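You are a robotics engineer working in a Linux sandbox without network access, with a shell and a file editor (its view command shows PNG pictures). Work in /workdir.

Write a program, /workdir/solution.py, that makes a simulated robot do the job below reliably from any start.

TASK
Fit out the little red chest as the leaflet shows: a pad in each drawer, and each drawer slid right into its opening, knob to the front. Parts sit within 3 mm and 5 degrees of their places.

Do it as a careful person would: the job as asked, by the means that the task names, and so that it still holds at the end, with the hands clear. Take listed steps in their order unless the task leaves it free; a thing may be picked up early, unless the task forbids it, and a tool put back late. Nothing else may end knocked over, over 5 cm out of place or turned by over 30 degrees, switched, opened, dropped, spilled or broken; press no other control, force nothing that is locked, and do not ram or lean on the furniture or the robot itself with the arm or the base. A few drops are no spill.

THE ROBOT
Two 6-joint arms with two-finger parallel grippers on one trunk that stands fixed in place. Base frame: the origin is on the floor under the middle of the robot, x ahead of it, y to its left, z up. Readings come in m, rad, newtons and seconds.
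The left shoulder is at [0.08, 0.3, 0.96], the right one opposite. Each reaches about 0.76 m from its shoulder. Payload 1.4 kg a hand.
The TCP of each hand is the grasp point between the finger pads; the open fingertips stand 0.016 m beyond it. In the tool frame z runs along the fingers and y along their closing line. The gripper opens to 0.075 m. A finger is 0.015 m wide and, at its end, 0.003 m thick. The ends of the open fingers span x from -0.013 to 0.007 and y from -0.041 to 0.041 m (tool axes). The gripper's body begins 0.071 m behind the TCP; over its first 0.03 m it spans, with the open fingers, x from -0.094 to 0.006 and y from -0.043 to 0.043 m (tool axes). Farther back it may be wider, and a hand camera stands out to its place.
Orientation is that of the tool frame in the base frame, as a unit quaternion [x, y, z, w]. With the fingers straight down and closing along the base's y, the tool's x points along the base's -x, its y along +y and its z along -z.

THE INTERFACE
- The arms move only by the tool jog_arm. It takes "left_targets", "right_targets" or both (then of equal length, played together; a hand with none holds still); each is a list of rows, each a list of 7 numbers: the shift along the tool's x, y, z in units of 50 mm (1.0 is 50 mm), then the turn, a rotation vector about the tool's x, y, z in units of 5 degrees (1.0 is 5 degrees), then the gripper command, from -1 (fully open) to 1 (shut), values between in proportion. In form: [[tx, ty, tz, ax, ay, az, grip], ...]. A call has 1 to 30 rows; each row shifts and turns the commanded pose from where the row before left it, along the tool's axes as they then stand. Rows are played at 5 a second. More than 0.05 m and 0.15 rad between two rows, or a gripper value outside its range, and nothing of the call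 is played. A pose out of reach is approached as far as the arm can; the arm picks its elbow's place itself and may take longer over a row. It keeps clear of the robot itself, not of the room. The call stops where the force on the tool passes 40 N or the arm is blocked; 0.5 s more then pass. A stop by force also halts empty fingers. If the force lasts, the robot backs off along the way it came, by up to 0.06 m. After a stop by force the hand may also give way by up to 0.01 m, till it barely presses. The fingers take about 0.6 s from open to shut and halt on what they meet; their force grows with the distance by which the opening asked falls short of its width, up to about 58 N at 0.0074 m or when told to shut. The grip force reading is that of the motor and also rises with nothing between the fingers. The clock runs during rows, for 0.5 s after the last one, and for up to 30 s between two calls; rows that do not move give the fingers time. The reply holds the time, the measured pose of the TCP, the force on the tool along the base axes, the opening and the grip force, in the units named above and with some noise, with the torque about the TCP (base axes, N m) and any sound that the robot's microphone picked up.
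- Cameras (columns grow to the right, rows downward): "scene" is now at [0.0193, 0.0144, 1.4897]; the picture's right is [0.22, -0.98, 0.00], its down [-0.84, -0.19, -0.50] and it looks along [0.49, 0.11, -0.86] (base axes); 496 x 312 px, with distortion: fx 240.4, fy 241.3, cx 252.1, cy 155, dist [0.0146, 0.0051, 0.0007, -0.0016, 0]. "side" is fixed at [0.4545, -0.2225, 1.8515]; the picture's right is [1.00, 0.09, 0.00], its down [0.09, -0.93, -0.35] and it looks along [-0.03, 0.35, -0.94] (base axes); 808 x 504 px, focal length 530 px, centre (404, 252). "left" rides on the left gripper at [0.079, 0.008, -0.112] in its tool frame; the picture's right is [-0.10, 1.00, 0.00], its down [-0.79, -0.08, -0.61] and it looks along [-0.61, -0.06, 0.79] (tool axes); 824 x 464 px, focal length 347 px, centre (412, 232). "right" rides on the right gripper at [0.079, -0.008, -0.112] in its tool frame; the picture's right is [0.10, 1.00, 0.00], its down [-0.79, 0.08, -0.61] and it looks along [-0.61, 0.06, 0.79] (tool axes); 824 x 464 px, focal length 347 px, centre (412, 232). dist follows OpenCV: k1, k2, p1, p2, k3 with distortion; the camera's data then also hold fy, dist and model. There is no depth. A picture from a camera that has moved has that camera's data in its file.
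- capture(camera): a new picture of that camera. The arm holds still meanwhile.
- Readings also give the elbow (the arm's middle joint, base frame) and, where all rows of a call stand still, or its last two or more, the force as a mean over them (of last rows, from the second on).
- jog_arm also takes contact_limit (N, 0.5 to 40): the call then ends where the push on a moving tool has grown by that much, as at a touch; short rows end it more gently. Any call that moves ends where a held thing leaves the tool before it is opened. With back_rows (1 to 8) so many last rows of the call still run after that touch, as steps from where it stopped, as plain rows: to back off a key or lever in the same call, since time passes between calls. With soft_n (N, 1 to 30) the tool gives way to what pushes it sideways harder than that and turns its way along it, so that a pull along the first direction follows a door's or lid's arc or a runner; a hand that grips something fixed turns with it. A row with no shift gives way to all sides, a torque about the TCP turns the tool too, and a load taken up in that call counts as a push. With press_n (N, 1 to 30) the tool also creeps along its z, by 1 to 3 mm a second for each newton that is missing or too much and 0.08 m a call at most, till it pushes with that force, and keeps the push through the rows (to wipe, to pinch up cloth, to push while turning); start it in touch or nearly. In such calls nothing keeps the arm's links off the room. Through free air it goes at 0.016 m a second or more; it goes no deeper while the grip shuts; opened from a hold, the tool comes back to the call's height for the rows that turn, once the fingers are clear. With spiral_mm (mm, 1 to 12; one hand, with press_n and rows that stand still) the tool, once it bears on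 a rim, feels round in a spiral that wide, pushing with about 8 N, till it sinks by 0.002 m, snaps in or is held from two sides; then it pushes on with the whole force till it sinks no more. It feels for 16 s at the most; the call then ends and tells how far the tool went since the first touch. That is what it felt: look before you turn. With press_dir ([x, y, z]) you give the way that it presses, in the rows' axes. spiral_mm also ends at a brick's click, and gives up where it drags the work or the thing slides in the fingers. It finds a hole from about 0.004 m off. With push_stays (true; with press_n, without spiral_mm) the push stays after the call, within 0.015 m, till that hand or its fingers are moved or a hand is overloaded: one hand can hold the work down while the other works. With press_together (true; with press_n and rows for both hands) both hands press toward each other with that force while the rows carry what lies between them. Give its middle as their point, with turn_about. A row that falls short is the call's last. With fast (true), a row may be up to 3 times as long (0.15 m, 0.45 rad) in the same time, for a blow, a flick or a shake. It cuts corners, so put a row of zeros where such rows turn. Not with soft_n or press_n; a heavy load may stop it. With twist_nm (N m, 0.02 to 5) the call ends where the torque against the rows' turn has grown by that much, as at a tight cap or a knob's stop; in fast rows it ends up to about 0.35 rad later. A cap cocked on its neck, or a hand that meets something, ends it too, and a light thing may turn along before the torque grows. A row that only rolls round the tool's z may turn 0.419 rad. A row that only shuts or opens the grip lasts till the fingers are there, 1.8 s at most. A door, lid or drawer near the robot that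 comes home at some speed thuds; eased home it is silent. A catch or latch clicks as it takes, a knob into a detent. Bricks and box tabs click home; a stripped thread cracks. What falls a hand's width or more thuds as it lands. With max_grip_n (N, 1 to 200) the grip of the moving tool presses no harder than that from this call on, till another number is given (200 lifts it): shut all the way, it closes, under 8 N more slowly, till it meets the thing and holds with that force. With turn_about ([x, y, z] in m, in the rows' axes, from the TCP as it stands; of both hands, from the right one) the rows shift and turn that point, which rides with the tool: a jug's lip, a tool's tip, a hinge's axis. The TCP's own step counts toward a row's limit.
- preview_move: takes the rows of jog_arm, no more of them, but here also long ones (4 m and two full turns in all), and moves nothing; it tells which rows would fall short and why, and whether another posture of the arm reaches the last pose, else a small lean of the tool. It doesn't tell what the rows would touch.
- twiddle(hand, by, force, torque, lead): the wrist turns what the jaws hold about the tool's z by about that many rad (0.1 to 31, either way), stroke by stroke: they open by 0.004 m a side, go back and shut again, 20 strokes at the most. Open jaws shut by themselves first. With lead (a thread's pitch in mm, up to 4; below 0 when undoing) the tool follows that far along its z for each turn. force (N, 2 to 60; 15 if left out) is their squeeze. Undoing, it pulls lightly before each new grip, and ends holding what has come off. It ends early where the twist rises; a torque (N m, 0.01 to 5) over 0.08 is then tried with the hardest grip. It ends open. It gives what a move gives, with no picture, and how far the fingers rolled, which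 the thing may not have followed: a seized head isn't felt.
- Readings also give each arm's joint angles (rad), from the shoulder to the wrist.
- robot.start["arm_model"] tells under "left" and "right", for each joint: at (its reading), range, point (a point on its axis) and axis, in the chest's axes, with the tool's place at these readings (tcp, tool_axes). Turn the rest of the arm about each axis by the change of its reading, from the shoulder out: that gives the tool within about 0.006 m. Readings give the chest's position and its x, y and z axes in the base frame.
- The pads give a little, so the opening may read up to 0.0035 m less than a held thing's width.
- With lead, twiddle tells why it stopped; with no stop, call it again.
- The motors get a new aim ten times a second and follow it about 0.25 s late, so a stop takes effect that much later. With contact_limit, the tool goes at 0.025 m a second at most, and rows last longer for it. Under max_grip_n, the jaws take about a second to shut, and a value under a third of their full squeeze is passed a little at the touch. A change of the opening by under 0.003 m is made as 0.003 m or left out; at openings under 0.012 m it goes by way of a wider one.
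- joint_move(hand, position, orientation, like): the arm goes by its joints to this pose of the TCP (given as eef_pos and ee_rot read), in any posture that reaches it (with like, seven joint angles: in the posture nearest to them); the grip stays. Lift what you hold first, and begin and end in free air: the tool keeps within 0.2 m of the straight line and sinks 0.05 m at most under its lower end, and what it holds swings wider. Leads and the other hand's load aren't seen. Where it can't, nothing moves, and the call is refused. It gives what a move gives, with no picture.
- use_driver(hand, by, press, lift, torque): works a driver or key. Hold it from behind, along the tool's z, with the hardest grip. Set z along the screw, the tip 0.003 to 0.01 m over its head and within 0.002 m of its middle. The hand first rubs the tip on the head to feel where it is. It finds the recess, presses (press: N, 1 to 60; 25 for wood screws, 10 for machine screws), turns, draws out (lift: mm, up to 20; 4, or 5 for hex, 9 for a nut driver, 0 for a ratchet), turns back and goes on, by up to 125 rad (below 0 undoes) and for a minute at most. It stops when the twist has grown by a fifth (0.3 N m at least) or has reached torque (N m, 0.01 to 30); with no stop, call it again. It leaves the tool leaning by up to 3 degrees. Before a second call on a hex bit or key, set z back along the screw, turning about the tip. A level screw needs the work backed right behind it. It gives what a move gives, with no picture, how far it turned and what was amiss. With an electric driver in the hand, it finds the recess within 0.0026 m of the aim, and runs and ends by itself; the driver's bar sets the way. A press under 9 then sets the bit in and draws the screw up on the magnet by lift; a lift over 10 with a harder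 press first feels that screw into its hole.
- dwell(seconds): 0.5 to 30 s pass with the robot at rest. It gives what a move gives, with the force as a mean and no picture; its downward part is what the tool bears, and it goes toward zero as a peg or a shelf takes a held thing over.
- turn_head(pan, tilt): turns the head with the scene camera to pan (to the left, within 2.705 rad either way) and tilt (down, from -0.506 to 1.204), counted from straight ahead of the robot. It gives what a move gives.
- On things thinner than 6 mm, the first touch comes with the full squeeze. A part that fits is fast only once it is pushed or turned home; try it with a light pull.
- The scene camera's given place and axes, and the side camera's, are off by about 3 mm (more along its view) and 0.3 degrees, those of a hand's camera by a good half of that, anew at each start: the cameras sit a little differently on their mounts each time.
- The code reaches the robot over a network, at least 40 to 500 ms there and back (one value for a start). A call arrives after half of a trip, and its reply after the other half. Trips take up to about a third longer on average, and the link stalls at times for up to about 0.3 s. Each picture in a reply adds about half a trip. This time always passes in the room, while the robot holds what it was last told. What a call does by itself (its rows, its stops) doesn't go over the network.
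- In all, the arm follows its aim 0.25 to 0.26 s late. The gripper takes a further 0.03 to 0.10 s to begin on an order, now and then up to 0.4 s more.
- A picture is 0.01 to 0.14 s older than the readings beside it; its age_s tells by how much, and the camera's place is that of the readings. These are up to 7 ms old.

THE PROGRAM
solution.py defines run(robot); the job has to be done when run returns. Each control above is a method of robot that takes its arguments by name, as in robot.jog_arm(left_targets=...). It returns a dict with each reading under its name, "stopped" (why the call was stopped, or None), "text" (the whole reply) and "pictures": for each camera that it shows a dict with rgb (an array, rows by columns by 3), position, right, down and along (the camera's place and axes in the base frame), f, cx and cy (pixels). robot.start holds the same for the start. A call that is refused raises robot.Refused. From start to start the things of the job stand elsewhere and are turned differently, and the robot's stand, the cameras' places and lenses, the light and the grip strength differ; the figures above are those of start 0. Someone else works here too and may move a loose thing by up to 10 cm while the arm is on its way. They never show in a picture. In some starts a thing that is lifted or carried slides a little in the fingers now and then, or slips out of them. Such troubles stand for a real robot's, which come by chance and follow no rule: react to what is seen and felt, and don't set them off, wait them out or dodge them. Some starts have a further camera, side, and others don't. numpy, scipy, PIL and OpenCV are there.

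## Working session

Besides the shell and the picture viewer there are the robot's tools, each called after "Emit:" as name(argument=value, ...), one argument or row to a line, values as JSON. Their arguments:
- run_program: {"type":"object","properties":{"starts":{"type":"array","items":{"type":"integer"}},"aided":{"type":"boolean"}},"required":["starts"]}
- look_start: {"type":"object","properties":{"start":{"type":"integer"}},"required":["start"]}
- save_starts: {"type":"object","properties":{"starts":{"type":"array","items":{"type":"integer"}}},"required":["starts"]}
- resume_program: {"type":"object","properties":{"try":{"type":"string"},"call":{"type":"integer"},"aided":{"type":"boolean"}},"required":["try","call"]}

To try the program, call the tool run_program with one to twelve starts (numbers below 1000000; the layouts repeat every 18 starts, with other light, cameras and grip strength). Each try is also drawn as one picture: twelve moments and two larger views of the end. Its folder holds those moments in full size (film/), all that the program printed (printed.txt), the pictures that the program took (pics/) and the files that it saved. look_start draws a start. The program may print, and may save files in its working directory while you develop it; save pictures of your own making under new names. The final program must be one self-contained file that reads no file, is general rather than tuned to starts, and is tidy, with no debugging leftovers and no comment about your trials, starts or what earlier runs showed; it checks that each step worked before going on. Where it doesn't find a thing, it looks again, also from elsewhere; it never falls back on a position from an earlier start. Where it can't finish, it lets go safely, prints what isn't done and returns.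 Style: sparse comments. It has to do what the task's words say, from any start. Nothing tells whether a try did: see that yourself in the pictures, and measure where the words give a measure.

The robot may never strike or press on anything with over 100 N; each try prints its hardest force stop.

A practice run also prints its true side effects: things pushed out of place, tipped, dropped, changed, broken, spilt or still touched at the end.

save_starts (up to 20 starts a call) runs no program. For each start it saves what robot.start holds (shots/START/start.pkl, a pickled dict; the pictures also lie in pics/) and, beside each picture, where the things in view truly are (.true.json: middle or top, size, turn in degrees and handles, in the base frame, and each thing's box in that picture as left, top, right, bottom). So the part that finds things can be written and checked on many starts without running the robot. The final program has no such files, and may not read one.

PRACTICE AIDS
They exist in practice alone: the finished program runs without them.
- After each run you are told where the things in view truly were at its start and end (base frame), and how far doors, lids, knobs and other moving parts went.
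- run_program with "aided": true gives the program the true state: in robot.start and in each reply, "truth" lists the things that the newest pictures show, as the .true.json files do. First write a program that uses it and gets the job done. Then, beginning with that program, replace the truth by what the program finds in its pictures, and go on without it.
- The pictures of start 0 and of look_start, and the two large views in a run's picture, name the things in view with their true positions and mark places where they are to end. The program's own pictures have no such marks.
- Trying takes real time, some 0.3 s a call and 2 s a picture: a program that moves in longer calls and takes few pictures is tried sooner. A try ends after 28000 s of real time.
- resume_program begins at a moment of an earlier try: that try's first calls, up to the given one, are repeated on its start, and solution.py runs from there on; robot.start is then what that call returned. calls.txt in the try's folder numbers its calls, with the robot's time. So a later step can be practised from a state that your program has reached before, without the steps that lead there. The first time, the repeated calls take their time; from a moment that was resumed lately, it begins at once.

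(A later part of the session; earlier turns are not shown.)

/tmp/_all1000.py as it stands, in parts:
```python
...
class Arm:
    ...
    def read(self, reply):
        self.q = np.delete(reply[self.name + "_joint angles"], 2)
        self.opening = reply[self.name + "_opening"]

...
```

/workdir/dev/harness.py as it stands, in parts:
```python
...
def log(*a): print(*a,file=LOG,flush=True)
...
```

```bash
cd /workdir; cat src/g_observer.py
```

```text
# ---------------------------------------------------------------- getting about and looking

HEAD = ((0.0, 1.05), (0.55, 1.0), (-0.55, 1.0), (0.0, 0.8))
STANDS = grid(np.arange(-0.04, 0.13, 0.02), (0, -0.04, 0.04, -0.08, 0.08), (0.02, 0.04, 0.06, 0.09, 0.13),
              (0, -0.25, 0.25, -0.5))
SWAYS = np.vstack([grid((0, 0.04, -0.04, 0.08, -0.08, 0.14, -0.14), [0], [0]),
                   grid(np.linspace(-0.21, 0.21, 15), np.linspace(-0.09, 0.09, 7), np.linspace(-0.06, 0.06, 5))])
SWAYS = SWAYS @ np.sin(np.outer((1, 2, 3), np.linspace(0, np.pi, 9)))
MOUTHS = np.vstack([apply(home(cell), grid((-0.012, 0, 0.012), [-0.045], (0.012, 0.02))) for cell in range(4)])
CROSS = np.vstack([grid([0], [FRONT], np.linspace(0.025, 0.08, 8)), grid(np.linspace(-0.05, 0.05, 12), [FRONT], [0.0535])])


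class Observer:
    """Keeps the map of the table, and moves the hands through it."""

    def __init__(self, robot):
        self.robot, self.world = robot, World()
        self.arms, self.busy = [Arm(robot, name) for name in SIDE], None
        self.front_known, self.overview = False, None
        self.random, self.setbacks, self.stuck = np.random.default_rng(0), 0, 0

    def whim(self, shape):
        """Small random costs, so that what has failed isn't tried the same way again."""
        return self.random.uniform(0, 0.12 * min(self.setbacks, 4), shape)

    def space(self, arm, q):
        """Clearance of the arm and its load at each row of joint readings."""
        balls = arm.balls(q, arm.opening)
        if arm.load:
            balls = np.concatenate([balls, placed(arm.forward(q) @ arm.held, outline(arm.load.kind))], -2)
        return np.minimum(self.world.clearance(balls), self.world.headroom(balls))

    def routes(self, arm, goal):
        """Rows of joint readings that lead to the goal: up, across with some sway, and down."""
        ends = arm.forward(np.array([arm.q, goal]))
        chord = (ends[1] - ends[0])[:3, 3] + 0.02 * np.cross(UP, ends[0, :3, 3] - arm.base)
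        aside = np.cross(UP, chord) / np.linalg.norm(chord[:2])
        sways, routes = pose(p=SWAYS[..., None] * aside), []
        if arm.load:
            places = sways @ arm.forward(np.linspace(arm.q, goal, 9)) @ arm.held
            places = np.concatenate([np.linspace(places[:, i], places[:, i + 1], 3, axis=1) for i in range(8)], 1)
            toll = 3 + 10 * self.world.overhang(arm.load.kind, places[:, 1:])
            cost = (gap(places[:, :-1], places[:, 1:])[0] * toll).sum(1)
            sways = sways[np.union1d(np.argsort(cost)[:8], np.arange(7))]
        for height in TABLE + np.array([0.0, 0.06, 0.08, 0.11, 0.14, 0.19, 0.26, 0.34]):
            first, last = arm.nearest(raised(ends, np.maximum(height - ends[:, 2, 3], 0)))
            poses = arm.forward(np.linspace(first, last, 9))
            poses[:, 2, 3] = np.linspace(poses[0, 2, 3], poses[-1, 2, 3], 9)
            routes += [[arm.q, first, *arm.nearest(sway @ poses)[1:-1], last, goal]
                       for sway in (sways if arm.load else sways[:7])]
        return np.array(routes)

    def travel(self, arm, goal):
        """Take the arm to these joint readings by a clear way, with its load kept low and over the bare table."""
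        if self.busy not in (None, arm):
            self.park(self.busy)
        self.busy = arm
        routes = self.routes(arm, goal)
        q = np.concatenate([np.linspace(routes[:, i], routes[:, i + 1], 5, axis=1) for i in range(10)], 1)
        space, poses = np.array([self.space(arm, row) for row in q]), arm.forward(q)
        way, angle = gap(poses[:, :-1], poses[:, 1:])
        wanted = np.minimum(*[space[0, i] + 0.15 * gap(poses, poses[0, i])[0] for i in (0, -1)]).clip(0, 0.028)
        toll = 1 + (np.maximum(wanted - space, 0) / 0.003) ** 2
        if arm.load:
            toll += 20 * (poses[..., 2, 3] - TABLE) + 10 * self.world.overhang(arm.load.kind, poses @ arm.held)
        cost = ((way + 0.05 * angle) * toll[:, 1:]).sum(1)
        cost[space.min(1) < min(0.006, space[0, 0] - 0.002, space[0, -1] - 0.002)] = np.inf
        if cost.min() == np.inf:
            raise Trouble(f"no clear way for the {arm.name} arm")
        for corners in np.split(routes[cost.argmin(), 1:], (1, -1)):
            if abs(corners[-1] - arm.q).max() > 0.02:
                arm.follow(corners, STEADY if arm.load else FAST)

    def park(self, arm):
        self.travel(arm, PARK)
        arm.park()
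        self.busy = None

    def head_view(self, pan, tilt):
        self.robot.turn_head(pan=pan, tilt=tilt)
        picture = self.robot.capture(camera="scene")["pictures"]["scene"]
        return View(picture, camera_pose(picture), [BEAM] + (self.busy.solids() if self.busy else []), (0.45, 0))

    def in_view(self, view, thing):
        """The share of the thing's top that the picture can show."""
        shape = SHAPES[thing.kind]
        points = apply(thing.T, grid(*np.linspace(-shape.half, shape.half, 5).T, [shape.height]))
        clear = cast(view.origin, points - view.origin, self.world.items(thing))[0] > 1
        return np.mean(clear * view.sample(view.open, view.project(points)))

    def review(self, view):
        """Take off the map what the head should see but doesn't."""
        gone, earlier = [], None if self.stuck % 3 == 2 else self.overview
        for thing in self.world.things():
            if self.in_view(view, thing) > 0.7 and not askew(thing.T) and not undisturbed(view, earlier, thing):
                T, support, _ = fit(view, thing, flat(thing.T), self.world.items(thing), LEVEL)
                score = rate(view, thing.kind, np.array([[*T[:2, 3], yaw_of(T)]]), view.open)[0]
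                if support + score < 1.1 or apart(T, thing.T, 0.006, 0.07):
                    gone.append(thing)
        for thing in gone:
            thing.lose()

    def missing(self):
        loads = [arm.load for arm in self.arms]
        return [thing for thing in [self.world.chest] + self.world.parts if thing.T is None and thing not in loads]

    def locate(self, view, thing, visible, others, spread):
        """The thing's pose, if the picture shows it standing on the table."""
        world, spots, found = self.world, self.world.spots(thing), None
        if spread is ROUGH:
            spots = spots[np.linalg.norm(spots - view.origin[:2], axis=1) < 0.3]
        best = {"black": 1.4, "cream": 1.15}.get(thing.kind, 0.85) - 0.08 * min(self.stuck, 4)
        for score, start in search(view, thing.kind, spots, visible, 5):
            T, support, _ = fit(view, thing, start if thing.last is None else facing(start, thing.last), others, spread)
            if world.ground is not None and world.footing(thing.kind, flat(T)[None])[0] == 0:
                score -= 0.4
            sure = spread is LEVEL or min(support, overlap(view, thing.items(T) + others)) > 0.4
            if sure and score + support > best and support > 0.3 * (thing.kind == "cream"):
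                best, found = score + support, T
        return found

    def find(self, view, spread):
        """Look in this picture for all that is missing from the map."""
        world = self.world
        for thing in self.missing():
            solids = [corners(other.kind, other.T) for other in world.things()]
            if world.leaflet is not None and thing is not world.chest:
                solids.append(corners("leaflet", world.leaflet))
            T = self.locate(view, thing, view.open * view.beside(solids), world.items(), spread)
            if T is not None:
                thing.T = flat(T)
                if thing is world.chest and thing.last is not None and gap(T, thing.last)[1] > 0.9:
                    self.front_known = False
                if thing.kind in DRAWERS and knob_lead(view, thing, thing.T, world.items(thing)) < -0.05:
                    thing.T = turned(thing.T)

    def find_fallen(self, view, thing):
        """Look in this picture from the hand for a part that may have come down on another, or in its drawer."""
        world = self.world
        twins = [corners(*item) for item in world.items() if item[0] == thing.kind]
        thing.T = locate_fallen(view, thing, view.open * view.beside(twins), world.items())
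        for drawer, kind in zip(world.drawers, PADS):
            if kind == thing.kind and drawer.T is not None and not drawer.inside:
                middle = apply(inv(drawer.T) @ (thing.last if thing.T is None else thing.T), (0, 0, 0.011))[0]
                if np.all(abs(middle) < ((0.06, 0.08, 1) if thing.T is None else (0.02, 0.03, 0.037))):
                    if (place := lodging(view, drawer, kind, world.items(drawer, thing))) is not None:
                        drawer.inside = [(kind, place)]
                        return world.parts.remove(thing)

    def seek(self, thing):
        """Look with a hand where the head can't see well: where the thing was, behind the chest, near and far."""
        world = self.world
        spots = [T[:2, 3] * share for T, share in ((thing.last, 1), (world.chest.T, 1.15)) if T is not None]
        for spot in spots + list(grid((0.24, 0.55), (0.2, -0.2))):
            if thing not in self.missing():
                break
            points = grid(*np.linspace(spot - 0.06, spot + 0.06, 5).T, [TABLE + 0.02])
            _, q, arm = self.vantage(np.r_[spot, TABLE + 0.1], np.linspace(-2, 2, 7), points, world.items())
            if q is not None:
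                self.travel(arm, q)
                view = arm.look()
                if thing in world.parts and thing.last is not None and spot is spots[0]:
                    self.find_fallen(view, thing)
                self.find(view, ROUGH)

    def glimpse(self, view, thing):
        """The place on the bare table where the picture shows the most of the thing's colour."""
        known = view.beside([corners(*item, 0.008) for item in self.world.items()])
        shown = cv2.blur(view.likeness(PROBES[thing.kind][0][0]) * view.open * known, (15, 15))
        spots = GROUND[self.world.ground.ravel() > 0.025]
        shown = view.sample(shown, view.project(np.c_[spots, np.full(len(spots), TABLE + 0.02)]))
        return on_table(*spots[shown.argmax()], 0.0)

    def survey(self):
        """Bring the map up to date, looking from elsewhere for what the head doesn't show at once."""
        world = self.world
        for angles in HEAD:
            view = self.head_view(*angles)
            if world.leaflet is None:
                spots = grid(np.arange(0.4, 1.0, 0.025), np.arange(-0.6, 0.6, 0.025))
                found = search(view, "leaflet", spots, view.open, 2)
                world.leaflet = found[0][1] if found and found[0][0] > 0.45 else None
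            if angles == HEAD[0]:
                self.review(view)
                overview = view
            self.find(view, LEVEL)
            if not self.missing():
                break
        if world.ground is None:
            self.review(overview)
            if world.things():
                world.map_ground(overview)
                self.find(overview, LEVEL)
        for thing in self.missing():
            self.seek(thing)
            if thing in self.missing() and world.ground is not None:
                thing.last = self.glimpse(overview, thing)
        self.overview = overview
        for thing in world.things():
            thing.sighted = thing.T
        if self.missing():
            raise NoWay("can't find these parts: " + ", ".join(thing.kind for thing in self.missing()))
        if world.ground is None:
            world.map_ground(overview)
        for thing in world.things():
            world.claim(thing)

    def viewpoint(self, arm, near, points, hidden_by):
        """Cost and joint readings of the place by the tool pose near that best shows these points."""
        back, aside, up, lean = STANDS.T
        steps = apply(rz(np.arctan2(-near[0, 1], near[1, 1])), np.c_[-back, aside, up])
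        poses = pose(p=steps) @ near @ ry(-lean)
        q, slack = arm.joints(poses)
        window, clear = arm.window(round(arm.opening, 2))
        local = apply(inv(poses), points)
        shown = 1.5 * window.sample(clear, window.project(local))
        sight = (poses @ arm.mount)[:, :3, 3] - points.mean(0)
        distance = np.linalg.norm(sight, axis=1)
        cost = 1.5 * distance + (1 + min(self.setbacks, 3)) * np.maximum(0.55 - sight[:, 2] / distance, 0)
        cost += 1.2 * gap(poses, near)[0] + abs(lean) / 4 + self.whim(cost.shape)
        if arm.load:
            cost += 0.12 * self.world.overhang(arm.load.kind, poses @ arm.held) + up
        best = np.argsort(cost - shown.mean(1) + 9 * (slack < 0.04))[:150]
        best = best[(slack[best] > 0.04) & (self.space(arm, q[best]) > 0.014)][:60]
        for i in best:
            eye = (poses[i] @ arm.mount)[:3, 3]
            cost[i] -= np.mean(shown[i] * (cast(eye, points - eye, hidden_by + arm.carried(poses[i]))[0] > 0.99))
        return min(((cost[i], q[i]) for i in best), key=lambda option: option[0], default=(np.inf, None))

    def vantage(self, spot, yaws, points, hidden_by):
        """Cost, joint readings and arm of the best look at the points round a spot, along one of the yaws."""
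        nears = pose(p=spot) @ rz(yaws) @ shift(-0.06) @ tool(0, 0.3)
        return min(((*self.viewpoint(arm, near, points, hidden_by), arm) for arm in self.arms for near in nears),
                   key=lambda option: option[0])

    def measure(self, arm, view, thing):
        """Set the thing's pose, and the arm's offsets, by this picture from the hand."""
        others = self.world.items(thing) + arm.carried(arm.pose)
        twins = [corners(*item) for item in others if item[0] == thing.kind]
        spots = thing.T[:2, 3] + grid(*[np.linspace(-0.11, 0.11, 23)] * 2)
        found = search(view, thing.kind, spots, view.open * view.beside(twins), 2)
        starts = [thing.T] + [facing(T, thing.T) for _, T in found]
        starts += [pose(thing.T[:3, :3], T[:3, 3]) for T in starts[1:2] if gap(T, thing.T)[1] > 0.15]
        fits = [fit(view, thing, T, others, ROUGH) for T in starts]
        T, support, scatter = max(fits, key=lambda f: f[1] - min(2 * gap(f[0], thing.T)[0], 0.08))
        if support < 0.65:
            T, support, scatter = refit(view, thing, T, others, NEAR, ROUGH)
        expected = not apart(T, thing.T, 0.02, 0.15) and overlap(view, thing.items(T) + others) > 0.25
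        if support < (0.28 if expected else 0.45):
            thing.lose()
            if thing in self.world.parts:
                self.find_fallen(view, thing)
            raise Trouble(f"the {thing.kind} part isn't where it was")
        mapped, thing.T = thing.T, arm.learn(T, flat(thing.T), scatter)
        thing.sighted = thing.T
        view.move(arm.pose @ arm.mount)
        if apart(mapped, thing.T, 0.02, 0.25):
            raise Trouble(f"the {thing.kind} part has moved")

    def inspect(self, arm, thing, near):
        """Measure a thing with the hand close to where it is going to work on it."""
        points = apply(thing.T, SHAPES[thing.kind].edge[::9])
        cost, q = self.viewpoint(arm, near, points, self.world.items(thing))
        if q is None:
            raise Trouble(f"the {arm.name} hand can't get a look at the {thing.kind} part")
        self.travel(arm, q)
        view = arm.look()
        self.measure(arm, view, thing)
        return view

    def find_front(self):
        """Look at one of the chest's long faces from close by, to tell its front from its back."""
        chest, options = self.world.chest, []
        for T in (chest.T, turned(chest.T)):
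            yaws = yaw_of(T) + np.pi / 2 + np.array((0, 0.6, -0.6, 1.0, -1.0))
            points = apply(T, np.vstack([MOUTHS + (0, 0.008, 0), SHAPES["chest"].edge[::40]]))
            hidden_by = [("chest", T)] + self.world.items(chest)
            options.append((*self.vantage(apply(T, (0, FRONT, 0.05))[0], yaws, points, hidden_by), T))
        cost, q, arm, T = min(options, key=lambda option: option[0])
        if q is None:
            raise Trouble("no hand can get a look at the chest")
        self.travel(arm, q)
        view, chest.T = arm.look(), turned(T)
        self.measure(arm, view, chest)
        pixels = [view.project(apply(turned(chest.T), points)) for points in (MOUTHS, CROSS)]
        mouths, cross = (np.log(view.sample(view.rgb, p)[view.sample(view.open, p) > 0.99] + 0.03) for p in pixels)
        if min(len(mouths), len(cross)) < 8:
            raise Trouble("too little of the chest's face is in view")
        contrast = np.median(abs(mouths - np.median(cross, 0)).max(1))
        note('    contrast', contrast, len(mouths), len(cross))
        if contrast > 0.5:
            chest.T = turned(chest.T)
            self.measure(arm, view, chest)
        self.front_known = True
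```

```bash
cd /workdir; cat runs/031_start270/calls.txt | sed -n 10,40p | cut -c1-220; head -60 runs/031_start270/log.txt | cut -c1-220
```

```text
10 36.4 s jog_arm
11 38.1 s jog_arm
12 39.2 s joint_move
13 40.5 s turn_head
14 40.8 s capture
15 42.4 s jog_arm
16 49.4 s jog_arm
17 51.4 s jog_arm
18 51.7 s capture
19 54.8 s jog_arm
20 56.4 s jog_arm
21 58.2 s jog_arm
22 63.8 s jog_arm
23 68.8 s jog_arm
24 70.5 s jog_arm
25 73.0 s jog_arm
26 75.0 s jog_arm
27 81.9 s jog_arm
28 82.9 s jog_arm
29 83.9 s joint_move
30 85.2 s turn_head
31 85.5 s capture
32 92.2 s jog_arm
33 99.1 s jog_arm
34 102.4 s jog_arm
35 102.6 s capture
36 104.1 s dwell
37 104.4 s capture
38 105.8 s dwell
39 106.1 s capture
40 107.5 s dwell
cwd /workdir/runs/031_start270 [[0.367, 0.091, 0.785]]
    survey 6 chest None > (370,95,117) | chest(367,91,116 z45)
    survey 6 teal None > (548,-137,-26) | drawer(544,-140,-27 z15)
    survey 6 yellow None > (443,234,-39) | drawer(440,233,-39 z15)
    survey 6 pink None > (506,-8,-42) | drawer(503,-9,-42 z15)
    survey 6 purple None > (230,268,-83) | drawer(230,268,-82 z15)
    survey 6 black None > (449,392,108) | brooch(445,388,-74 z11)
    survey 6 black None > (691,-16,-10) | brooch(686,-18,-12 z11)
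    survey 6 cream None > (615,104,113) | ring(610,102,-67 z11)
    survey 6 cream None > (412,484,147) | ring(408,479,-33 z11)
   6 find_front 
    measure 9 chest [0.77 0.77 0.77] (370,95,117) > (371,94,117) | chest(367,91,116 z45)
    contrast 0.13804927 24 20
  14 drag right black (691,-16,-10)>(664,-58,-10) pinch lean 0.9
    measure 18 black [0.76 0.76 0.16] (691,-16,-10) > (690,-18,-12) | brooch(686,-18,-12 z11)
    survey 31 black (664,-58,-10) > (715,-18,-14) | brooch(710,-20,-15 z11)
  31 drag left black (715,-18,-14)>(709,-45,-14)  lean 0.9
    measure 39 black [0.79 0.79 0.23] (715,-18,-14) > (716,-19,-15) | brooch(710,-20,-15 z11)
      play 46 13 lag [-10.  -6. -19.] at [723.  19. 772.] q3 0.42
      play 47 2 lag [-10.  -6. -19.] at [723.  19. 772.] q3 0.42
    survey 55 black (709,-45,-14) > (716,-37,-11) | brooch(711,-40,-12 z11)
  55 pick left cream (615,104,113) g10
      fit 60 cream 0.51 moved 0.0 -0.0 -0.0 / -0.0 -0.0 0.0
    measure 60 cream [0.51 0.51 0.16 0.51 0.51] (615,104,113) > (617,107,113) | ring(610,102,-67 z11)
      fit 68 ('cream', 0.0288) 0.48 moved -0.6 0.5 -0.1 / 0.1 -0.0 -0.2
      fit 68 ('cream', 0.0288) 0.50 moved -0.1 2.7 0.7 / 0.3 -0.0 -0.0
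  68 put left (587,232,127)
      fit 70 ('cream', 0.0288) 0.37 moved -0.0 0.1 0.0 / 0.1 -0.0 -0.1
      fit 70 ('cream', 0.0288) 0.42 moved -0.2 3.3 0.9 / 0.6 0.0 -0.0
  78 drag left black (716,-37,-11)>(698,-85,-31)  lean 1.1
    measure 83 black [0.78 0.78 0.38] (716,-37,-11) > (716,-40,-11) | brooch(711,-40,-12 z11)
    survey 97 black (698,-85,-31) > (722,-66,-7) | brooch(716,-68,-6 z11)
  97 pick left black (449,392,108) g7
    measure 100 black [0.79 0.79 0.24] (449,392,108) > (448,393,107) | brooch(445,388,-74 z11)
      fit 110 ('black', 0.0291) 0.71 moved -0.4 -0.1 -0.5 / -0.3 -0.1 -0.0
      fit 110 ('black', 0.0291) 0.72 moved -0.1 -0.3 -0.3 / -0.3 -0.1 -0.1
 110 put left (352,274,133)
      fit 112 ('black', 0.0291) 0.77 moved -0.0 -0.2 -0.2 / -0.1 -0.0 -0.0
      fit 112 ('black', 0.0291) 0.77 moved -0.1 -0.7 -0.0 / 0.9 0.0 -0.1
 120 pick right black (351,274,133) g10
    measure 125 black [0.75 0.75 0.1 ] (351,274,133) > (351,275,133) | brooch(347,270,-47 z11)
      fit 133 ('black', 0.0294) 0.68 moved 0.4 0.4 1.2 / 0.2 0.0 0.1
      fit 133 ('black', 0.0294) 0.66 moved -0.1 3.0 0.3 / -0.7 -0.1 -0.2
 133 fill right teal (548,-137,-26)
    measure 138 teal [0.82 0.82 0.34] (548,-137,-26) > (549,-140,-27) | drawer(544,-140,-27 z15)
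      fit 138 ('black', 0.0294) 0.72 moved 0.0 0.3 0.1 / -0.1 0.0 0.1
      fit 138 ('black', 0.0294) 0.75 moved -0.0 2.8 0.2 / -0.6 0.0 -0.1
      in-hand error [-0.3  0.3  1.7] tilt est 12 true 11
      fit 140 ('black', 0.0294) 0.63 moved -0.0 0.2 0.1 / 0.0 0.0 -0.0
      fit 140 ('black', 0.0294) 0.65 moved -0.1 2.8 0.2 / -0.6 -0.0 -0.2
      in-hand error [-2.6  3.8  1.9] tilt est 11 true 11
    measure 147 teal [0.82 0.82 0.25] (549,-140,-27) > (551,-135,-27) | drawer(547,-134,-27 z15) brooch(547,-134,-27 z14)
    lodging 0.26 106 0.07 seen 1.00
 151 drag left purple (230,268,-83)>(305,276,-83)  lean 0.2
    measure 155 purple [0.76 0.76 0.33] (230,268,-83) > (232,268,-82) | drawer(230,268,-82 z15)
      play 162 30 lag [67.  4. -6.] at [258. 286. 760.] q3 2.37
      play 163 2 lag [67.  4. -6.] at [259. 286. 760.] q3 2.37
   !! drag the left arm was stopped: it fell short
    survey 169 purple (305,276,-83) > (255,277,-84) | drawer(254,277,-83 z15)
 169 pick left yellow (443,234,-39) g5
```

Emit:
resume_program(
  try="031_start270",
  call=22,
  aided=true,
)

```text
start 270: the program ran to its end; ended at 66 s after 3 calls; force stops 0; side effects: chest pad is still touched; picture: runs/032_start270/film.png
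truly, at the start (base frame, m): drawer chest case middle [0.367, 0.091, 0.785], turned 116.0 degrees; card drawer middle [0.541, -0.147, 0.755], turned -27.0 degrees; brooch pad middle [0.445, 0.388, 0.751], turned -74.0 degrees; card drawer middle [0.435, 0.227, 0.755], turned -39.0 degrees; brooch pad middle [0.686, -0.018, 0.751], turned -12.0 degrees; card drawer middle [0.498, -0.015, 0.755], turned -42.0 degrees; ring pad middle [0.408, 0.479, 0.751], turned -33.0 degrees; card drawer middle [0.223, 0.267, 0.755], turned -82.0 degrees; ring pad middle [0.61, 0.102, 0.751], turned -67.0 degrees
truly, at the end (base frame, m): drawer chest case middle [0.367, 0.091, 0.785], turned 116.0 degrees; card drawer middle [0.541, -0.147, 0.755], turned -27.0 degrees; brooch pad middle [0.445, 0.388, 0.751], turned -74.0 degrees; card drawer middle [0.435, 0.227, 0.755], turned -39.0 degrees; brooch pad middle [0.71, -0.02, 0.751], turned -15.0 degrees; card drawer middle [0.498, -0.015, 0.755], turned -42.0 degrees; ring pad middle [0.408, 0.479, 0.751], turned -33.0 degrees; card drawer middle [0.223, 0.267, 0.755], turned -82.0 degrees; ring pad middle [0.61, 0.102, 0.751], turned -67.0 degrees; movement cover middle [0.803, -0.187, 0.756], turned 45.0 degrees; parts rest middle [0.82, -0.17, 0.747], turned 45.0 degrees; wing knob middle [0.852, -0.138, 0.759], turned -45.0 degrees; long divider middle [0.88, -0.237, 0.761], turned 45.0 degrees; short divider middle [0.912, -0.269, 0.761], turned 45.0 degrees; divider rack middle [0.912, -0.269, 0.748], turned -45.0 degrees; short divider middle [0.944, -0.3, 0.761], turned 45.0 degrees
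{'right_eef_pos': [0.6778, -0.0484, 0.7798], 'right_ee_rot': [-0.44, 0.776, 0.176, 0.416], 'right_force': [-2.7, -0.6, 0.6], 'right_mean force': [-2.62, -0.69, 0.95], 'right_torque': [0.07, -0.05, 0.04], 'right_opening': 0.0006, 'right_finger_force': 0.1, 'right_joint angles': [0.298, 1.306, 0.0, 0.77, 0.227, 1.086, -0.513], 'right_elbow': [0.323, -0.219, 1.0291]}
```

```bash
cd /workdir; ls runs/032_start270/pics runs/032_start270/film; ls runs/031_start270/pics | head -20
```

```text
runs/032_start270/film:
00_0s.png
01_6s.png
02_11s.png
03_27s.png
04_36s.png
05_42s.png
06_42s.png
07_49s.png
08_55s.png
09_64s.png
10_66s.png
11_66s.png

runs/032_start270/pics:
033_right.json
033_right.png
034_scene.json
034_scene.png
000_left.json
000_left.png
000_right.json
000_right.png
000_scene.json
000_scene.png
000_side.json
000_side.png
008_scene.json
008_scene.png
012_right.json
012_right.png
018_scene.json
018_scene.png
023_right.json
023_right.png
041_scene.json
041_scene.png
047_left.json
047_left.png
```

View /workdir/runs/032_start270/film.png

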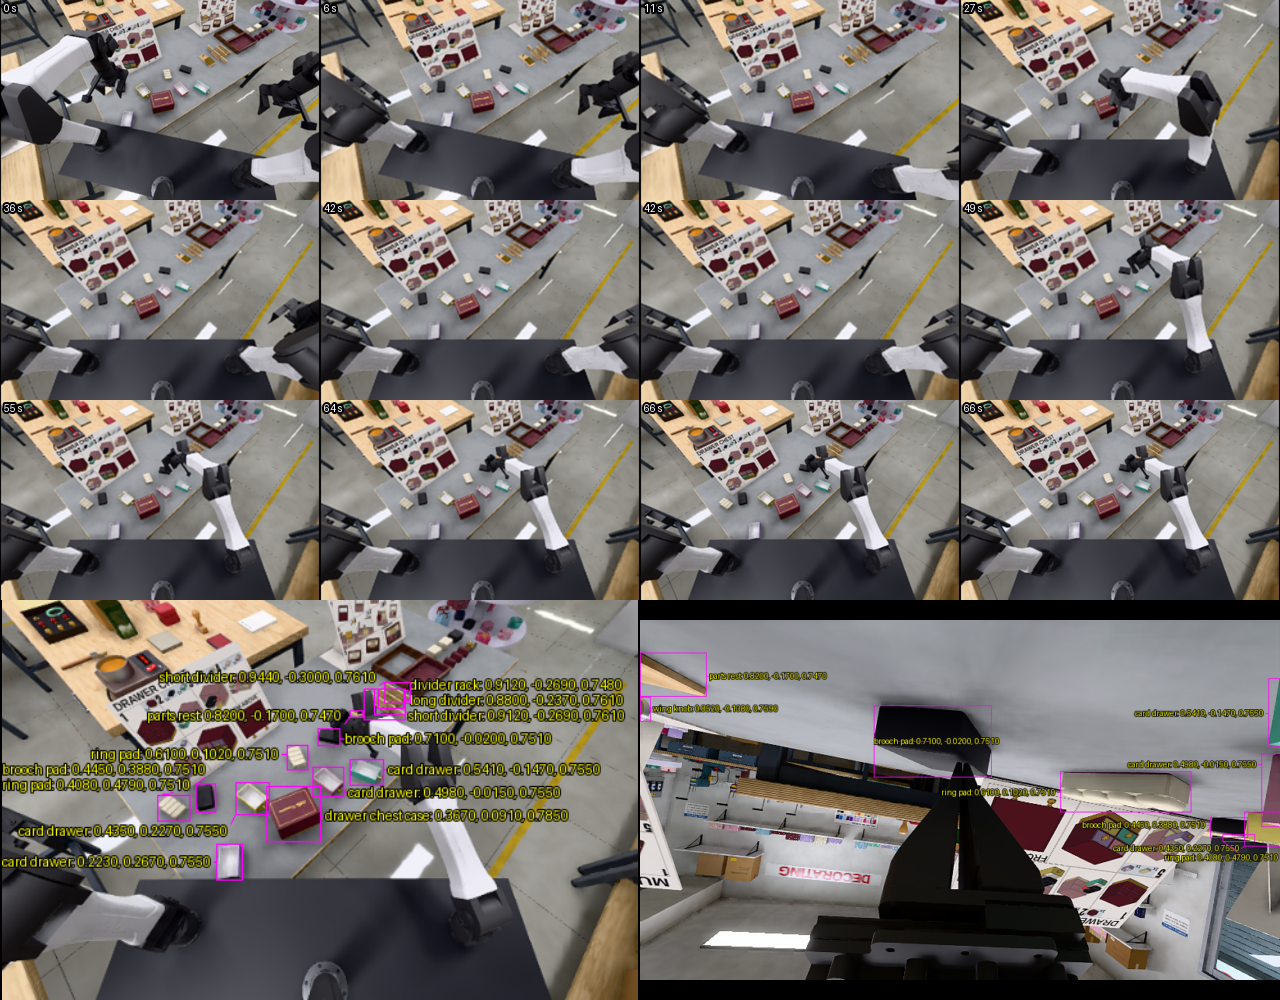

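Emit:
resume_program(
  try="031_start270",
  call=21,
  aided=true,
)

```text
start 270: the program ran to its end; ended at 61 s after 3 calls; force stops 0; side effects: none; picture: runs/033_start270/film.png
truly, at the start (base frame, m): drawer chest case middle [0.367, 0.091, 0.785], turned 116.0 degrees; card drawer middle [0.541, -0.147, 0.755], turned -27.0 degrees; brooch pad middle [0.445, 0.388, 0.751], turned -74.0 degrees; card drawer middle [0.435, 0.227, 0.755], turned -39.0 degrees; brooch pad middle [0.686, -0.018, 0.751], turned -12.0 degrees; card drawer middle [0.498, -0.015, 0.755], turned -42.0 degrees; ring pad middle [0.408, 0.479, 0.751], turned -33.0 degrees; card drawer middle [0.223, 0.267, 0.755], turned -82.0 degrees; ring pad middle [0.61, 0.102, 0.751], turned -67.0 degrees
truly, at the end (base frame, m): drawer chest case middle [0.367, 0.091, 0.785], turned 116.0 degrees; card drawer middle [0.541, -0.147, 0.755], turned -27.0 degrees; brooch pad middle [0.445, 0.388, 0.751], turned -74.0 degrees; card drawer middle [0.435, 0.227, 0.755], turned -39.0 degrees; brooch pad middle [0.686, -0.018, 0.751], turned -12.0 degrees; card drawer middle [0.498, -0.015, 0.755], turned -42.0 degrees; ring pad middle [0.408, 0.479, 0.751], turned -33.0 degrees; card drawer middle [0.223, 0.267, 0.755], turned -82.0 degrees; ring pad middle [0.61, 0.102, 0.751], turned -67.0 degrees; movement cover middle [0.803, -0.187, 0.756], turned 45.0 degrees; parts rest middle [0.82, -0.17, 0.747], turned 45.0 degrees; wing knob middle [0.852, -0.138, 0.759], turned -45.0 degrees; long divider middle [0.88, -0.237, 0.761], turned 45.0 degrees; short divider middle [0.912, -0.269, 0.761], turned 45.0 degrees; divider rack middle [0.912, -0.269, 0.748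], turned -45.0 degrees; short divider middle [0.944, -0.3, 0.761], turned 45.0 degrees
{'right_eef_pos': [0.6753, -0.0514, 0.7781], 'right_ee_rot': [-0.436, 0.785, 0.171, 0.406], 'right_force': [-6.3, -1.2, 1.6], 'right_mean force': [-6.69, -1.99, 1.52], 'right_torque': [0.0, 0.07, -0.04], 'right_opening': 0.0749, 'right_finger_force': 0.0, 'right_joint angles': [0.3, 1.302, 0.0, 0.768, 0.255, 1.103, -0.51], 'right_elbow': [0.3221, -0.219, 1.0299]}
```

View /workdir/runs/033_start270/film.png

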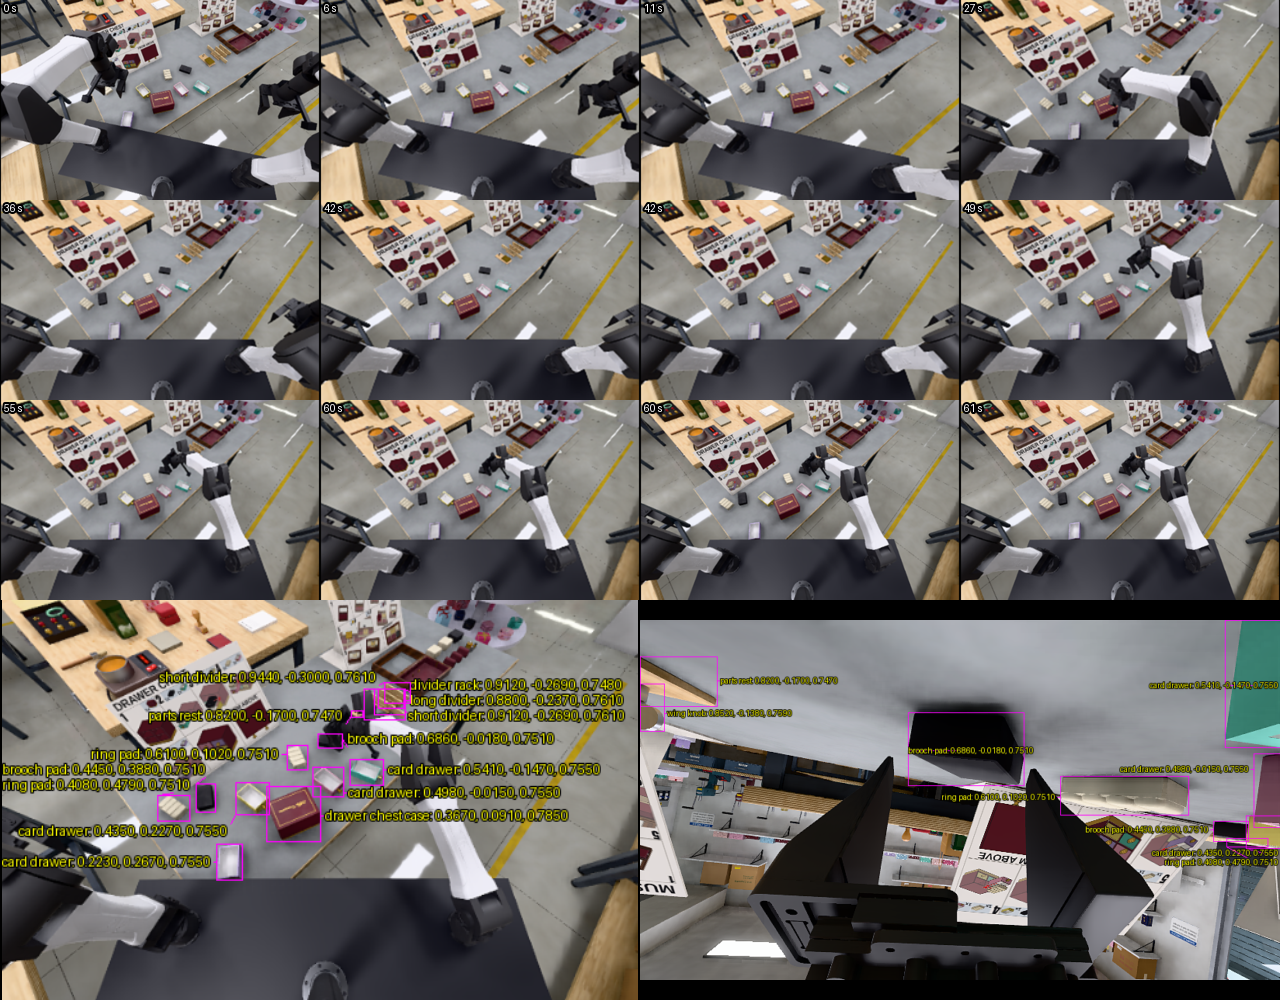

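```bash
cd /workdir; ls runs/033_start270/pics; grep -h "drag .* pinch" runs/0[23]*/log.txt | wc -l
```

```text
031_right.json
031_right.png
033_scene.json
033_scene.png
114
```

```bash
cd /workdir; cat dev/harness.py | head -150; cat > /tmp/ps.py <<'E'
import re,glob,numpy as np
for f in sorted(glob.glob('/workdir/runs/0[23]*/log.txt')):
    if int(f.split('/')[-2][:3])<24: continue
    L=open(f).read().split('\n')
    for i,l in enumerate(L):
        m=re.match(r'\s*(\d+) drag (\w+) (black|cream) \((-?\d+),(-?\d+),(-?\d+)\)>\((-?\d+),(-?\d+),(-?\d+)\) (.*)',l)
        if not m: continue
        a=np.array([int(x) for x in m.groups()[3:6]]); b=np.array([int(x) for x in m.groups()[6:9]])
        res=None; err=''
        for k in L[i+1:i+14]:
            if re.match(r'\s*\d+ (drag|pick|push|put|fill|slide|poke)',k): break
            if '!!' in k: err=k.strip()
            mm=re.match(r'\s*survey \d+ %s \(%d,%d,%d\) > \((-?\d+),(-?\d+),(-?\d+)\)'%(m.group(3),*b),k)
            if mm: res=np.array([int(x) for x in mm.groups()])
        miss=0 if res is None else np.hypot(*(res-b)[:2])
        if miss>12 or err: print(f.split('/')[-2],m.group(2),m.group(3),a,b,m.group(10),res,'%.0f'%miss,err)
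E
python /tmp/ps.py; grep -h "drag .* \(black\|cream\)" runs/02[4-9]*/log.txt runs/03*/log.txt | awk '{print ($0~/pinch/)}' | sort | uniq -c
```

```text
# dev wrapper: logs every action against the truth, saves overlays of the hand fits
from lib import *
import lib
LOG=open('log.txt','w') if os.getcwd()!='/workdir/dev' else sys.stdout
def log(*a): print(*a,file=LOG,flush=True)
def xy(T): return 'None' if T is None else '(%.0f,%.0f,%.0f)'%(T[0,3]*1000,T[1,3]*1000,np.degrees(yaw_of(T)))
S={}
def name(k): return k if isinstance(k,str) else 'sq'+k[0]
def injected(robot):
    import json
    c=[t['centre'] for t in robot.start.get('truth') or [] if 'chest' in t['name']]; plan=json.load(open('/workdir/dev/inject.json'))
    log('cwd',os.getcwd(),c)
    return sum(n for x,y,n in plan if c and np.hypot(c[0][0]-x,c[0][1]-y)<0.004)
class Spy:
    def __init__(s,robot): s.r=robot; s.start=robot.start; s.Refused=robot.Refused; s.n=0; s.last=robot.start; s.truth=None; s.k=0; s.p=0; S['spy']=s; s.rng=np.random.default_rng(); s.drops=injected(robot)
    def __getattr__(s,name):
        def call(**k):
            s.n+=1
            arm=S['f'].busy if 'f' in S and hasattr(S['f'],'busy') else None
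            if name=='jog_arm' and s.drops and arm and arm.load and S.get('travel') and len(k.get(arm.name+'_targets',[]))>3 and s.rng.random()<0.17:
                s.drops-=1; key=arm.name+'_targets'; rows=k[key][:int(s.rng.integers(1,len(k[key])))]
                s.r.jog_arm(**{key:rows},max_grip_n=10); s.r.jog_arm(**{key:[[0]*6+[-0.75]]*2}); r=s.r.jog_arm(**{key:[[0]*6+[1]]*2},max_grip_n=10)
                r=dict(r,stopped='injected drop')
            else: r=getattr(s.r,name)(**k)
            if name=='capture': s.truth=r.get('truth'); s.pic=r['pictures'][k['camera']]; s.p=s.n
            else:
                s.last=r
                if 'sound' in r.get('text','') or 'hear' in r.get('text',''): log('  SOUND',s.n,[l for l in r['text'].split('\n') if 'sound' in l or 'hear' in l])
            if ' short' in r.get('text',''): log('  SHORT',s.n,[l[:200] for l in r['text'].split('\n') if ' short' in l])
            if r.get('stopped'): log('  STOP',s.n,name,r['stopped'][:150])
            return r
        return call
    def near(s,T,r=0.06):
        out=[]
        for t in s.truth or []:
            if t['name']!='leaflet' and np.hypot(*(np.array(t['centre'][:2])-T[:2,3]))<r:
                G=truth_pose(t); out.append('%s(%.0f,%.0f,%.0f z%.0f%s)'%(t['name'].split()[0 if 'pad' in t['name'] else 1],G[0,3]*1000,G[1,3]*1000,t['yaw'],t['centre'][2]*1000-740,' t%.0f'%t['tilt'] if t['tilt']>0.9 else ''))
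        return ' '.join(out)
_fit=lib.fit
def fit(view,thing,start,others,spread):
    r=_fit(view,thing,start,others,spread); spy=S['spy']
    if view.size[0]>400:
        if spread!=ROUGH or len(others)<3: log('      fit',spy.p,thing.kind,'%.2f'%r[1],'moved',vec(inv(start)@r[0]))
        S.setdefault('fits',[]).append((thing.kind,r[1],r[0])); spy.k+=1
        if spread not in (ROUGH,GRIPPED) or r[1]>S.get('best',(0,0))[1] or S['best'][0]!=spy.p:
            if spread==ROUGH: S['best']=(spy.p,r[1])
            cv2.imwrite(f'v{spy.p:04d}_{name(thing.kind)}.jpg',draw(view,thing.items(r[0])+others),[1,88])
            pickle.dump(dict(pic={k:v for k,v in spy.pic.items() if k!='rgb'},T=view.T,kind=thing.kind,inside=thing.inside,start=start,others=others,spread=spread,result=r,truth=spy.truth,opening=S['f'].busy.opening,mount=S['f'].busy.mount,arm=S['f'].busy.name),open(f'f{spy.p:04d}_{name(thing.kind)}.pkl','wb'))
    return r
lib.fit=fit
VERBOSE=[0]
_play=Arm.play
def play(self,aims,moving=True):
    q0=self.q.copy()
    try: _play(self,aims,moving)
    finally:
        e=self.forward(aims[-1])[:3,3]-self.pose[:3,3]
        if VERBOSE[0] or np.linalg.norm(e)>0.018: log('      play',self.robot.n,len(aims),'lag',np.round(e*1000),'at',np.round(self.pose[:3,3]*1000),'q3 %.2f'%self.q[2])
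Arm.play=play
def wrap_action(name,describe):
    inner=getattr(Fitter,name)
    def outer(self,*a):
        log(f'{self.robot.n:4d} {name}',describe(self,*a))
        S['target']=a[1] if name=='fill' else self.world.chest if name=='slide' else None
        try: return inner(self,*a)
        except Trouble as e: log('   !!',name,e); raise
    setattr(Fitter,name,outer)
def which(G,g): return int(np.argmin([abs(x-g).sum() for x in G]))
wrap_action('pick',lambda s,arm,t,g:f'{arm.name} {t.kind} {xy(t.T)} g{which(GRASPS[t.kind],g)}')
wrap_action('put',lambda s,arm,p:f'{arm.name} {xy(p)}')
wrap_action('drag',lambda s,arm,t,h,o,sh,p:f'{arm.name} {t.kind} {xy(t.T)}>{xy(p)} {"pinch" if o>SHUT else ""} lean %.1f'%np.arccos(-h[2,2]))
wrap_action('push',lambda s,arm,st,h,c:f'{arm.name} {xy(s.world.chest.T)} stroke {st} x{c} hand {h}{"H" if HOOKED[h] else ""} > {xy(s.world.chest.T@pushed(PUSH_TWISTS[st],float(c)))}')
wrap_action('fill',lambda s,arm,d,f:f'{arm.name} {d.kind} {xy(d.T)}')
wrap_action('slide',lambda s,arm,c,sl:f'{arm.name} cell {c} side {which(SLIDINGS[c],sl)} {xy(s.world.chest.T)}')
wrap_action('poke',lambda s,arm,c,st:f'{arm.name} cell {c} style {st}')
wrap_action('tamp',lambda s,arm,d,h:f'{arm.name} {d.kind}')
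wrap_action('topple',lambda s,arm,d,h:f'{arm.name} {d.kind} {vec(d.T)}')
wrap_action('find_front',lambda s:'')
wrap_action('seek',lambda s,t:f'{t.kind} last {xy(t.last)}')
wrap_action('level',lambda s,t:f'{t.kind} {vec(t.T)}')
wrap_action('let_go',lambda s,arm:'')
wrap_action('set_down',lambda s,arm:'')
_measure=Fitter.measure
def measure(self,arm,view,thing):
    T0=thing.T; S['fits']=[]
    try: _measure(self,arm,view,thing)
    finally: log('    measure',self.robot.p,thing.kind,np.round([f[1] for f in S['fits']][:6],2),xy(T0),'>',xy(thing.T),'|',self.robot.near(thing.T if thing.T is not None else T0))
Fitter.measure=measure
_regard=Fitter.regard
def regard(self,arm,view):
    _regard(self,arm,view); t=S.get('target'); tr=self.robot.truth
    if t is not None and t.T is not None and tr:
        L=arm.pose@arm.held; names={'chest':'drawer chest case','black':'brooch pad','cream':'ring pad'}
        def true(kind,T):
            c=[x for x in tr if x['name']==names.get(kind,'card drawer')]
            return min(c,key=lambda x:np.linalg.norm(np.array(x['centre'])-T[:3,3])) if c else None
        a,b=true(t.kind,t.T),true(arm.load.kind,L)
        if a and b:
            c=(0,0,0.011) if arm.load.kind in PADS else (0,-0.0075,0.015)
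            e=apply(inv(t.T)@L,c)[0]-apply(inv(facing(truth_pose(a),t.T)),b['centre'])[0]
            log('      in-hand error',np.round(e*1000,1),'tilt est %.0f true %.0f'%(np.degrees(np.arccos((inv(t.T)@L)[2,2])),b['tilt']))
Fitter.regard=regard
_gauge=Fitter.gauge
def gauge(self,*a):
    _gauge(self,*a); log('    out',np.round(np.array(self.world.out)*1000,1))
Fitter.gauge=gauge
_survey=Fitter.survey
def survey(self):
    w=self.world; before={t:t.T for t in [w.chest]+w.parts}
    try: _survey(self)
    finally:
        for t,T in before.items():
            if T is not t.T: log('    survey',self.robot.p,t.kind,xy(T),'>',xy(t.T),'|',self.robot.near(t.T if t.T is not None else t.last,0.02 if t.T is not None else 0.15) if t.T is not None or t.last is not None else '')
Fitter.survey=survey
_travel=Fitter.travel
def travel(self,*a):
    S['travel']=True
    try: _travel(self,*a)
    finally: S['travel']=False
Fitter.travel=travel
_init=Fitter.__init__
def init(self,robot): S['f']=self; _init(self,robot)
Fitter.__init__=init
lib.note=log
def report(truth):
    """errors of the end state against the leaflet"""
    c=[t for t in truth if 'chest' in t['name']][0]; C=truth_pose(c); out=[]
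    for t in truth:
        if 'pad' in t['name'] or t['name']=='card drawer':
            p=apply(inv(C),t['centre'])[0]*1000; out.append('%s(%.0f,%.0f,%.0f)'%(t['name'][0],*p))
    return ' '.join(out)
def verdict(truth):
    if not truth: return 'no truth'
    C=truth_pose([t for t in truth if 'chest' in t['name']][0]); worst={}
    for t in truth:
        if t['name'] in ('card drawer','brooch pad','ring pad'):
            p=apply(inv(C),t['centre'])[0]; d=t['name']=='card drawer'; a=wrap(np.radians(t['yaw'])-yaw_of(C)); a=abs(np.degrees(a if d else wrap(2*a)/2))
            levels=(0.035,0.0705) if d else (0.034,) if 'brooch' in t['name'] else (0.069,)
            e=min(np.linalg.norm(p-(s*CELL_X,-0.0095 if d else -0.002,z)) for s in (-1,1) for z in levels)
            worst.setdefault('drawers' if d else 'pads',[]).append((e*1000,a,t['tilt']))
    return ' '.join('%d %s: %.1f mm %.0f deg tilt %.0f;'%(len(v),k,*np.max(v,0)) for k,v in worst.items())
def resumed(spy):
    """a resumed try lacks the start's pictures, and what the map knew"""
    import json
    start=dict(spy.r.dwell(seconds=0.5)); start['pictures']={c:spy.r.capture(camera=c)['pictures'][c] for c in SIDE}; spy.start=start
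    def init2(self,robot):
        init(self,robot); w=self.world; plan=json.load(open('/workdir/dev/resume.json'))
        for i in plan['filled']:
            w.drawers[i].inside=[(PADS[i],SEATED)]; w.parts.remove([p for p in w.parts if p.kind==PADS[i]][0])
        for i in range(plan.get('in',0)): w.set_in(i,0.0)
024_start0 right black [693 -11 168] [609 -65 168] pinch lean 0.9 [623 -66 144] 14 
024_start12 left cream [652  90  71] [672 112  71] pinch lean 0.7 None 0 !! drag the cream part has moved
024_start3 right black [581 -34  14] [596  -8  14] pinch lean 0.7 [609   4  -6] 18 
025_start108 right black [684 -19  -9] [658 -61  -9] pinch lean 0.9 [677 -55 -35] 20 
025_start111 right black [574 -30  16] [598 -11  16] pinch lean 0.7 [613  -5  -6] 16 
025_start113 left cream [712  15  26] [593 121  26] pinch lean 0.9 [608 123  47] 15 
027_start198 right black [688 -18 170] [661 -60 170] pinch lean 0.9 [673 -51 147] 15 
028_start203 left cream [729  67  63] [731  97  63] pinch lean 0.9 [743 103  70] 13 
028_start203 left cream [746 131  94] [748 103  94]  lean 0.9 [759 113 104] 15 
028_start203 left cream [759 113 104] [752 142 104] pinch lean 0.9 [755 129  95] 13 
028_start203 left cream [758 101  95] [735  29  95] pinch lean 0.9 [771  92  90] 73 !! drag out of the left arm's reach
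028_start203 right black [630 -47  89] [602 -58  89] pinch lean 0.9 None 0 !! drag the black part has moved
028_start210 left cream [746  47  61] [740  28  78]  lean 1.1 [746  47  61] 20 
028_start216 right black [692 -14 169] [665 -56 169] pinch lean 0.9 None 0 !! drag the black part has moved
028_start219 left cream [725 158  89] [698 170  89] pinch lean 0.9 [701 158  74] 12 
028_start219 right black [578 -27  15] [ 528 -113   15] pinch lean 0.9 [ 541 -103   -8] 16 
028_start226 left black [487  36  98] [535  51 118]  lean 0.5 [537  39 102] 12 
028_start226 left black [541  67 124] [557  91 124] pinch lean 0.2 [556  48 105] 43 
028_start228 left cream [743  42  61] [736  24  78]  lean 1.1 [743  42  61] 19 
029_start203 right black [626 -36  72] [607 -58  72] pinch lean 0.7 [620 -55  88] 13 
029_start234 left black [678 -17 -12] [659 -64 -31]  lean 0.9 [678 -17 -12] 51 !! drag out of the left arm's reach
029_start234 right black [678 -17 -12] [653 -33 -12] pinch lean 0.9 None 0 !! drag out of the right arm's reach
029_start239 right black [621 -42  72] [492 -51  72] pinch lean 0.7 [502 -37  92] 17 
029_start239 left cream [706  13  27] [700  88  27] pinch lean 0.9 None 0 !! drag the cream part has moved
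029_start239 right black [502 -37  92] [553 -43  72]  lean 0.5 [560 -32  90] 13 
029_start244 left black [425  32  89] [414  60  89] pinch lean 0.9 [421  48  66] 14 
030_start239 left cream [706  13  27] [607  98  27] pinch lean 0.9 [620 106  49] 15 
030_start252 right black [685 -17 168] [557 -40 168] pinch lean 0.9 [571 -38 143] 14 
030_start252 left cream [611 104 112] [612 204 112] pinch lean 0.4 [618 183  95] 22 
030_start255 right black [575 -33  15] [ 510 -146   15] pinch lean 0.9 [ 523 -135   -7] 17 
031_start270 right black [691 -16 -10] [664 -58 -10] pinch lean 0.9 [715 -18 -14] 65 
031_start270 left black [716 -37 -11] [698 -85 -31]  lean 1.1 [722 -66  -7] 31 
031_start270 left black [722 -66  -7] [ 715 -122   -7]  lean 1.1 [729 -88  -1] 37 
     64 0
    114 1
```

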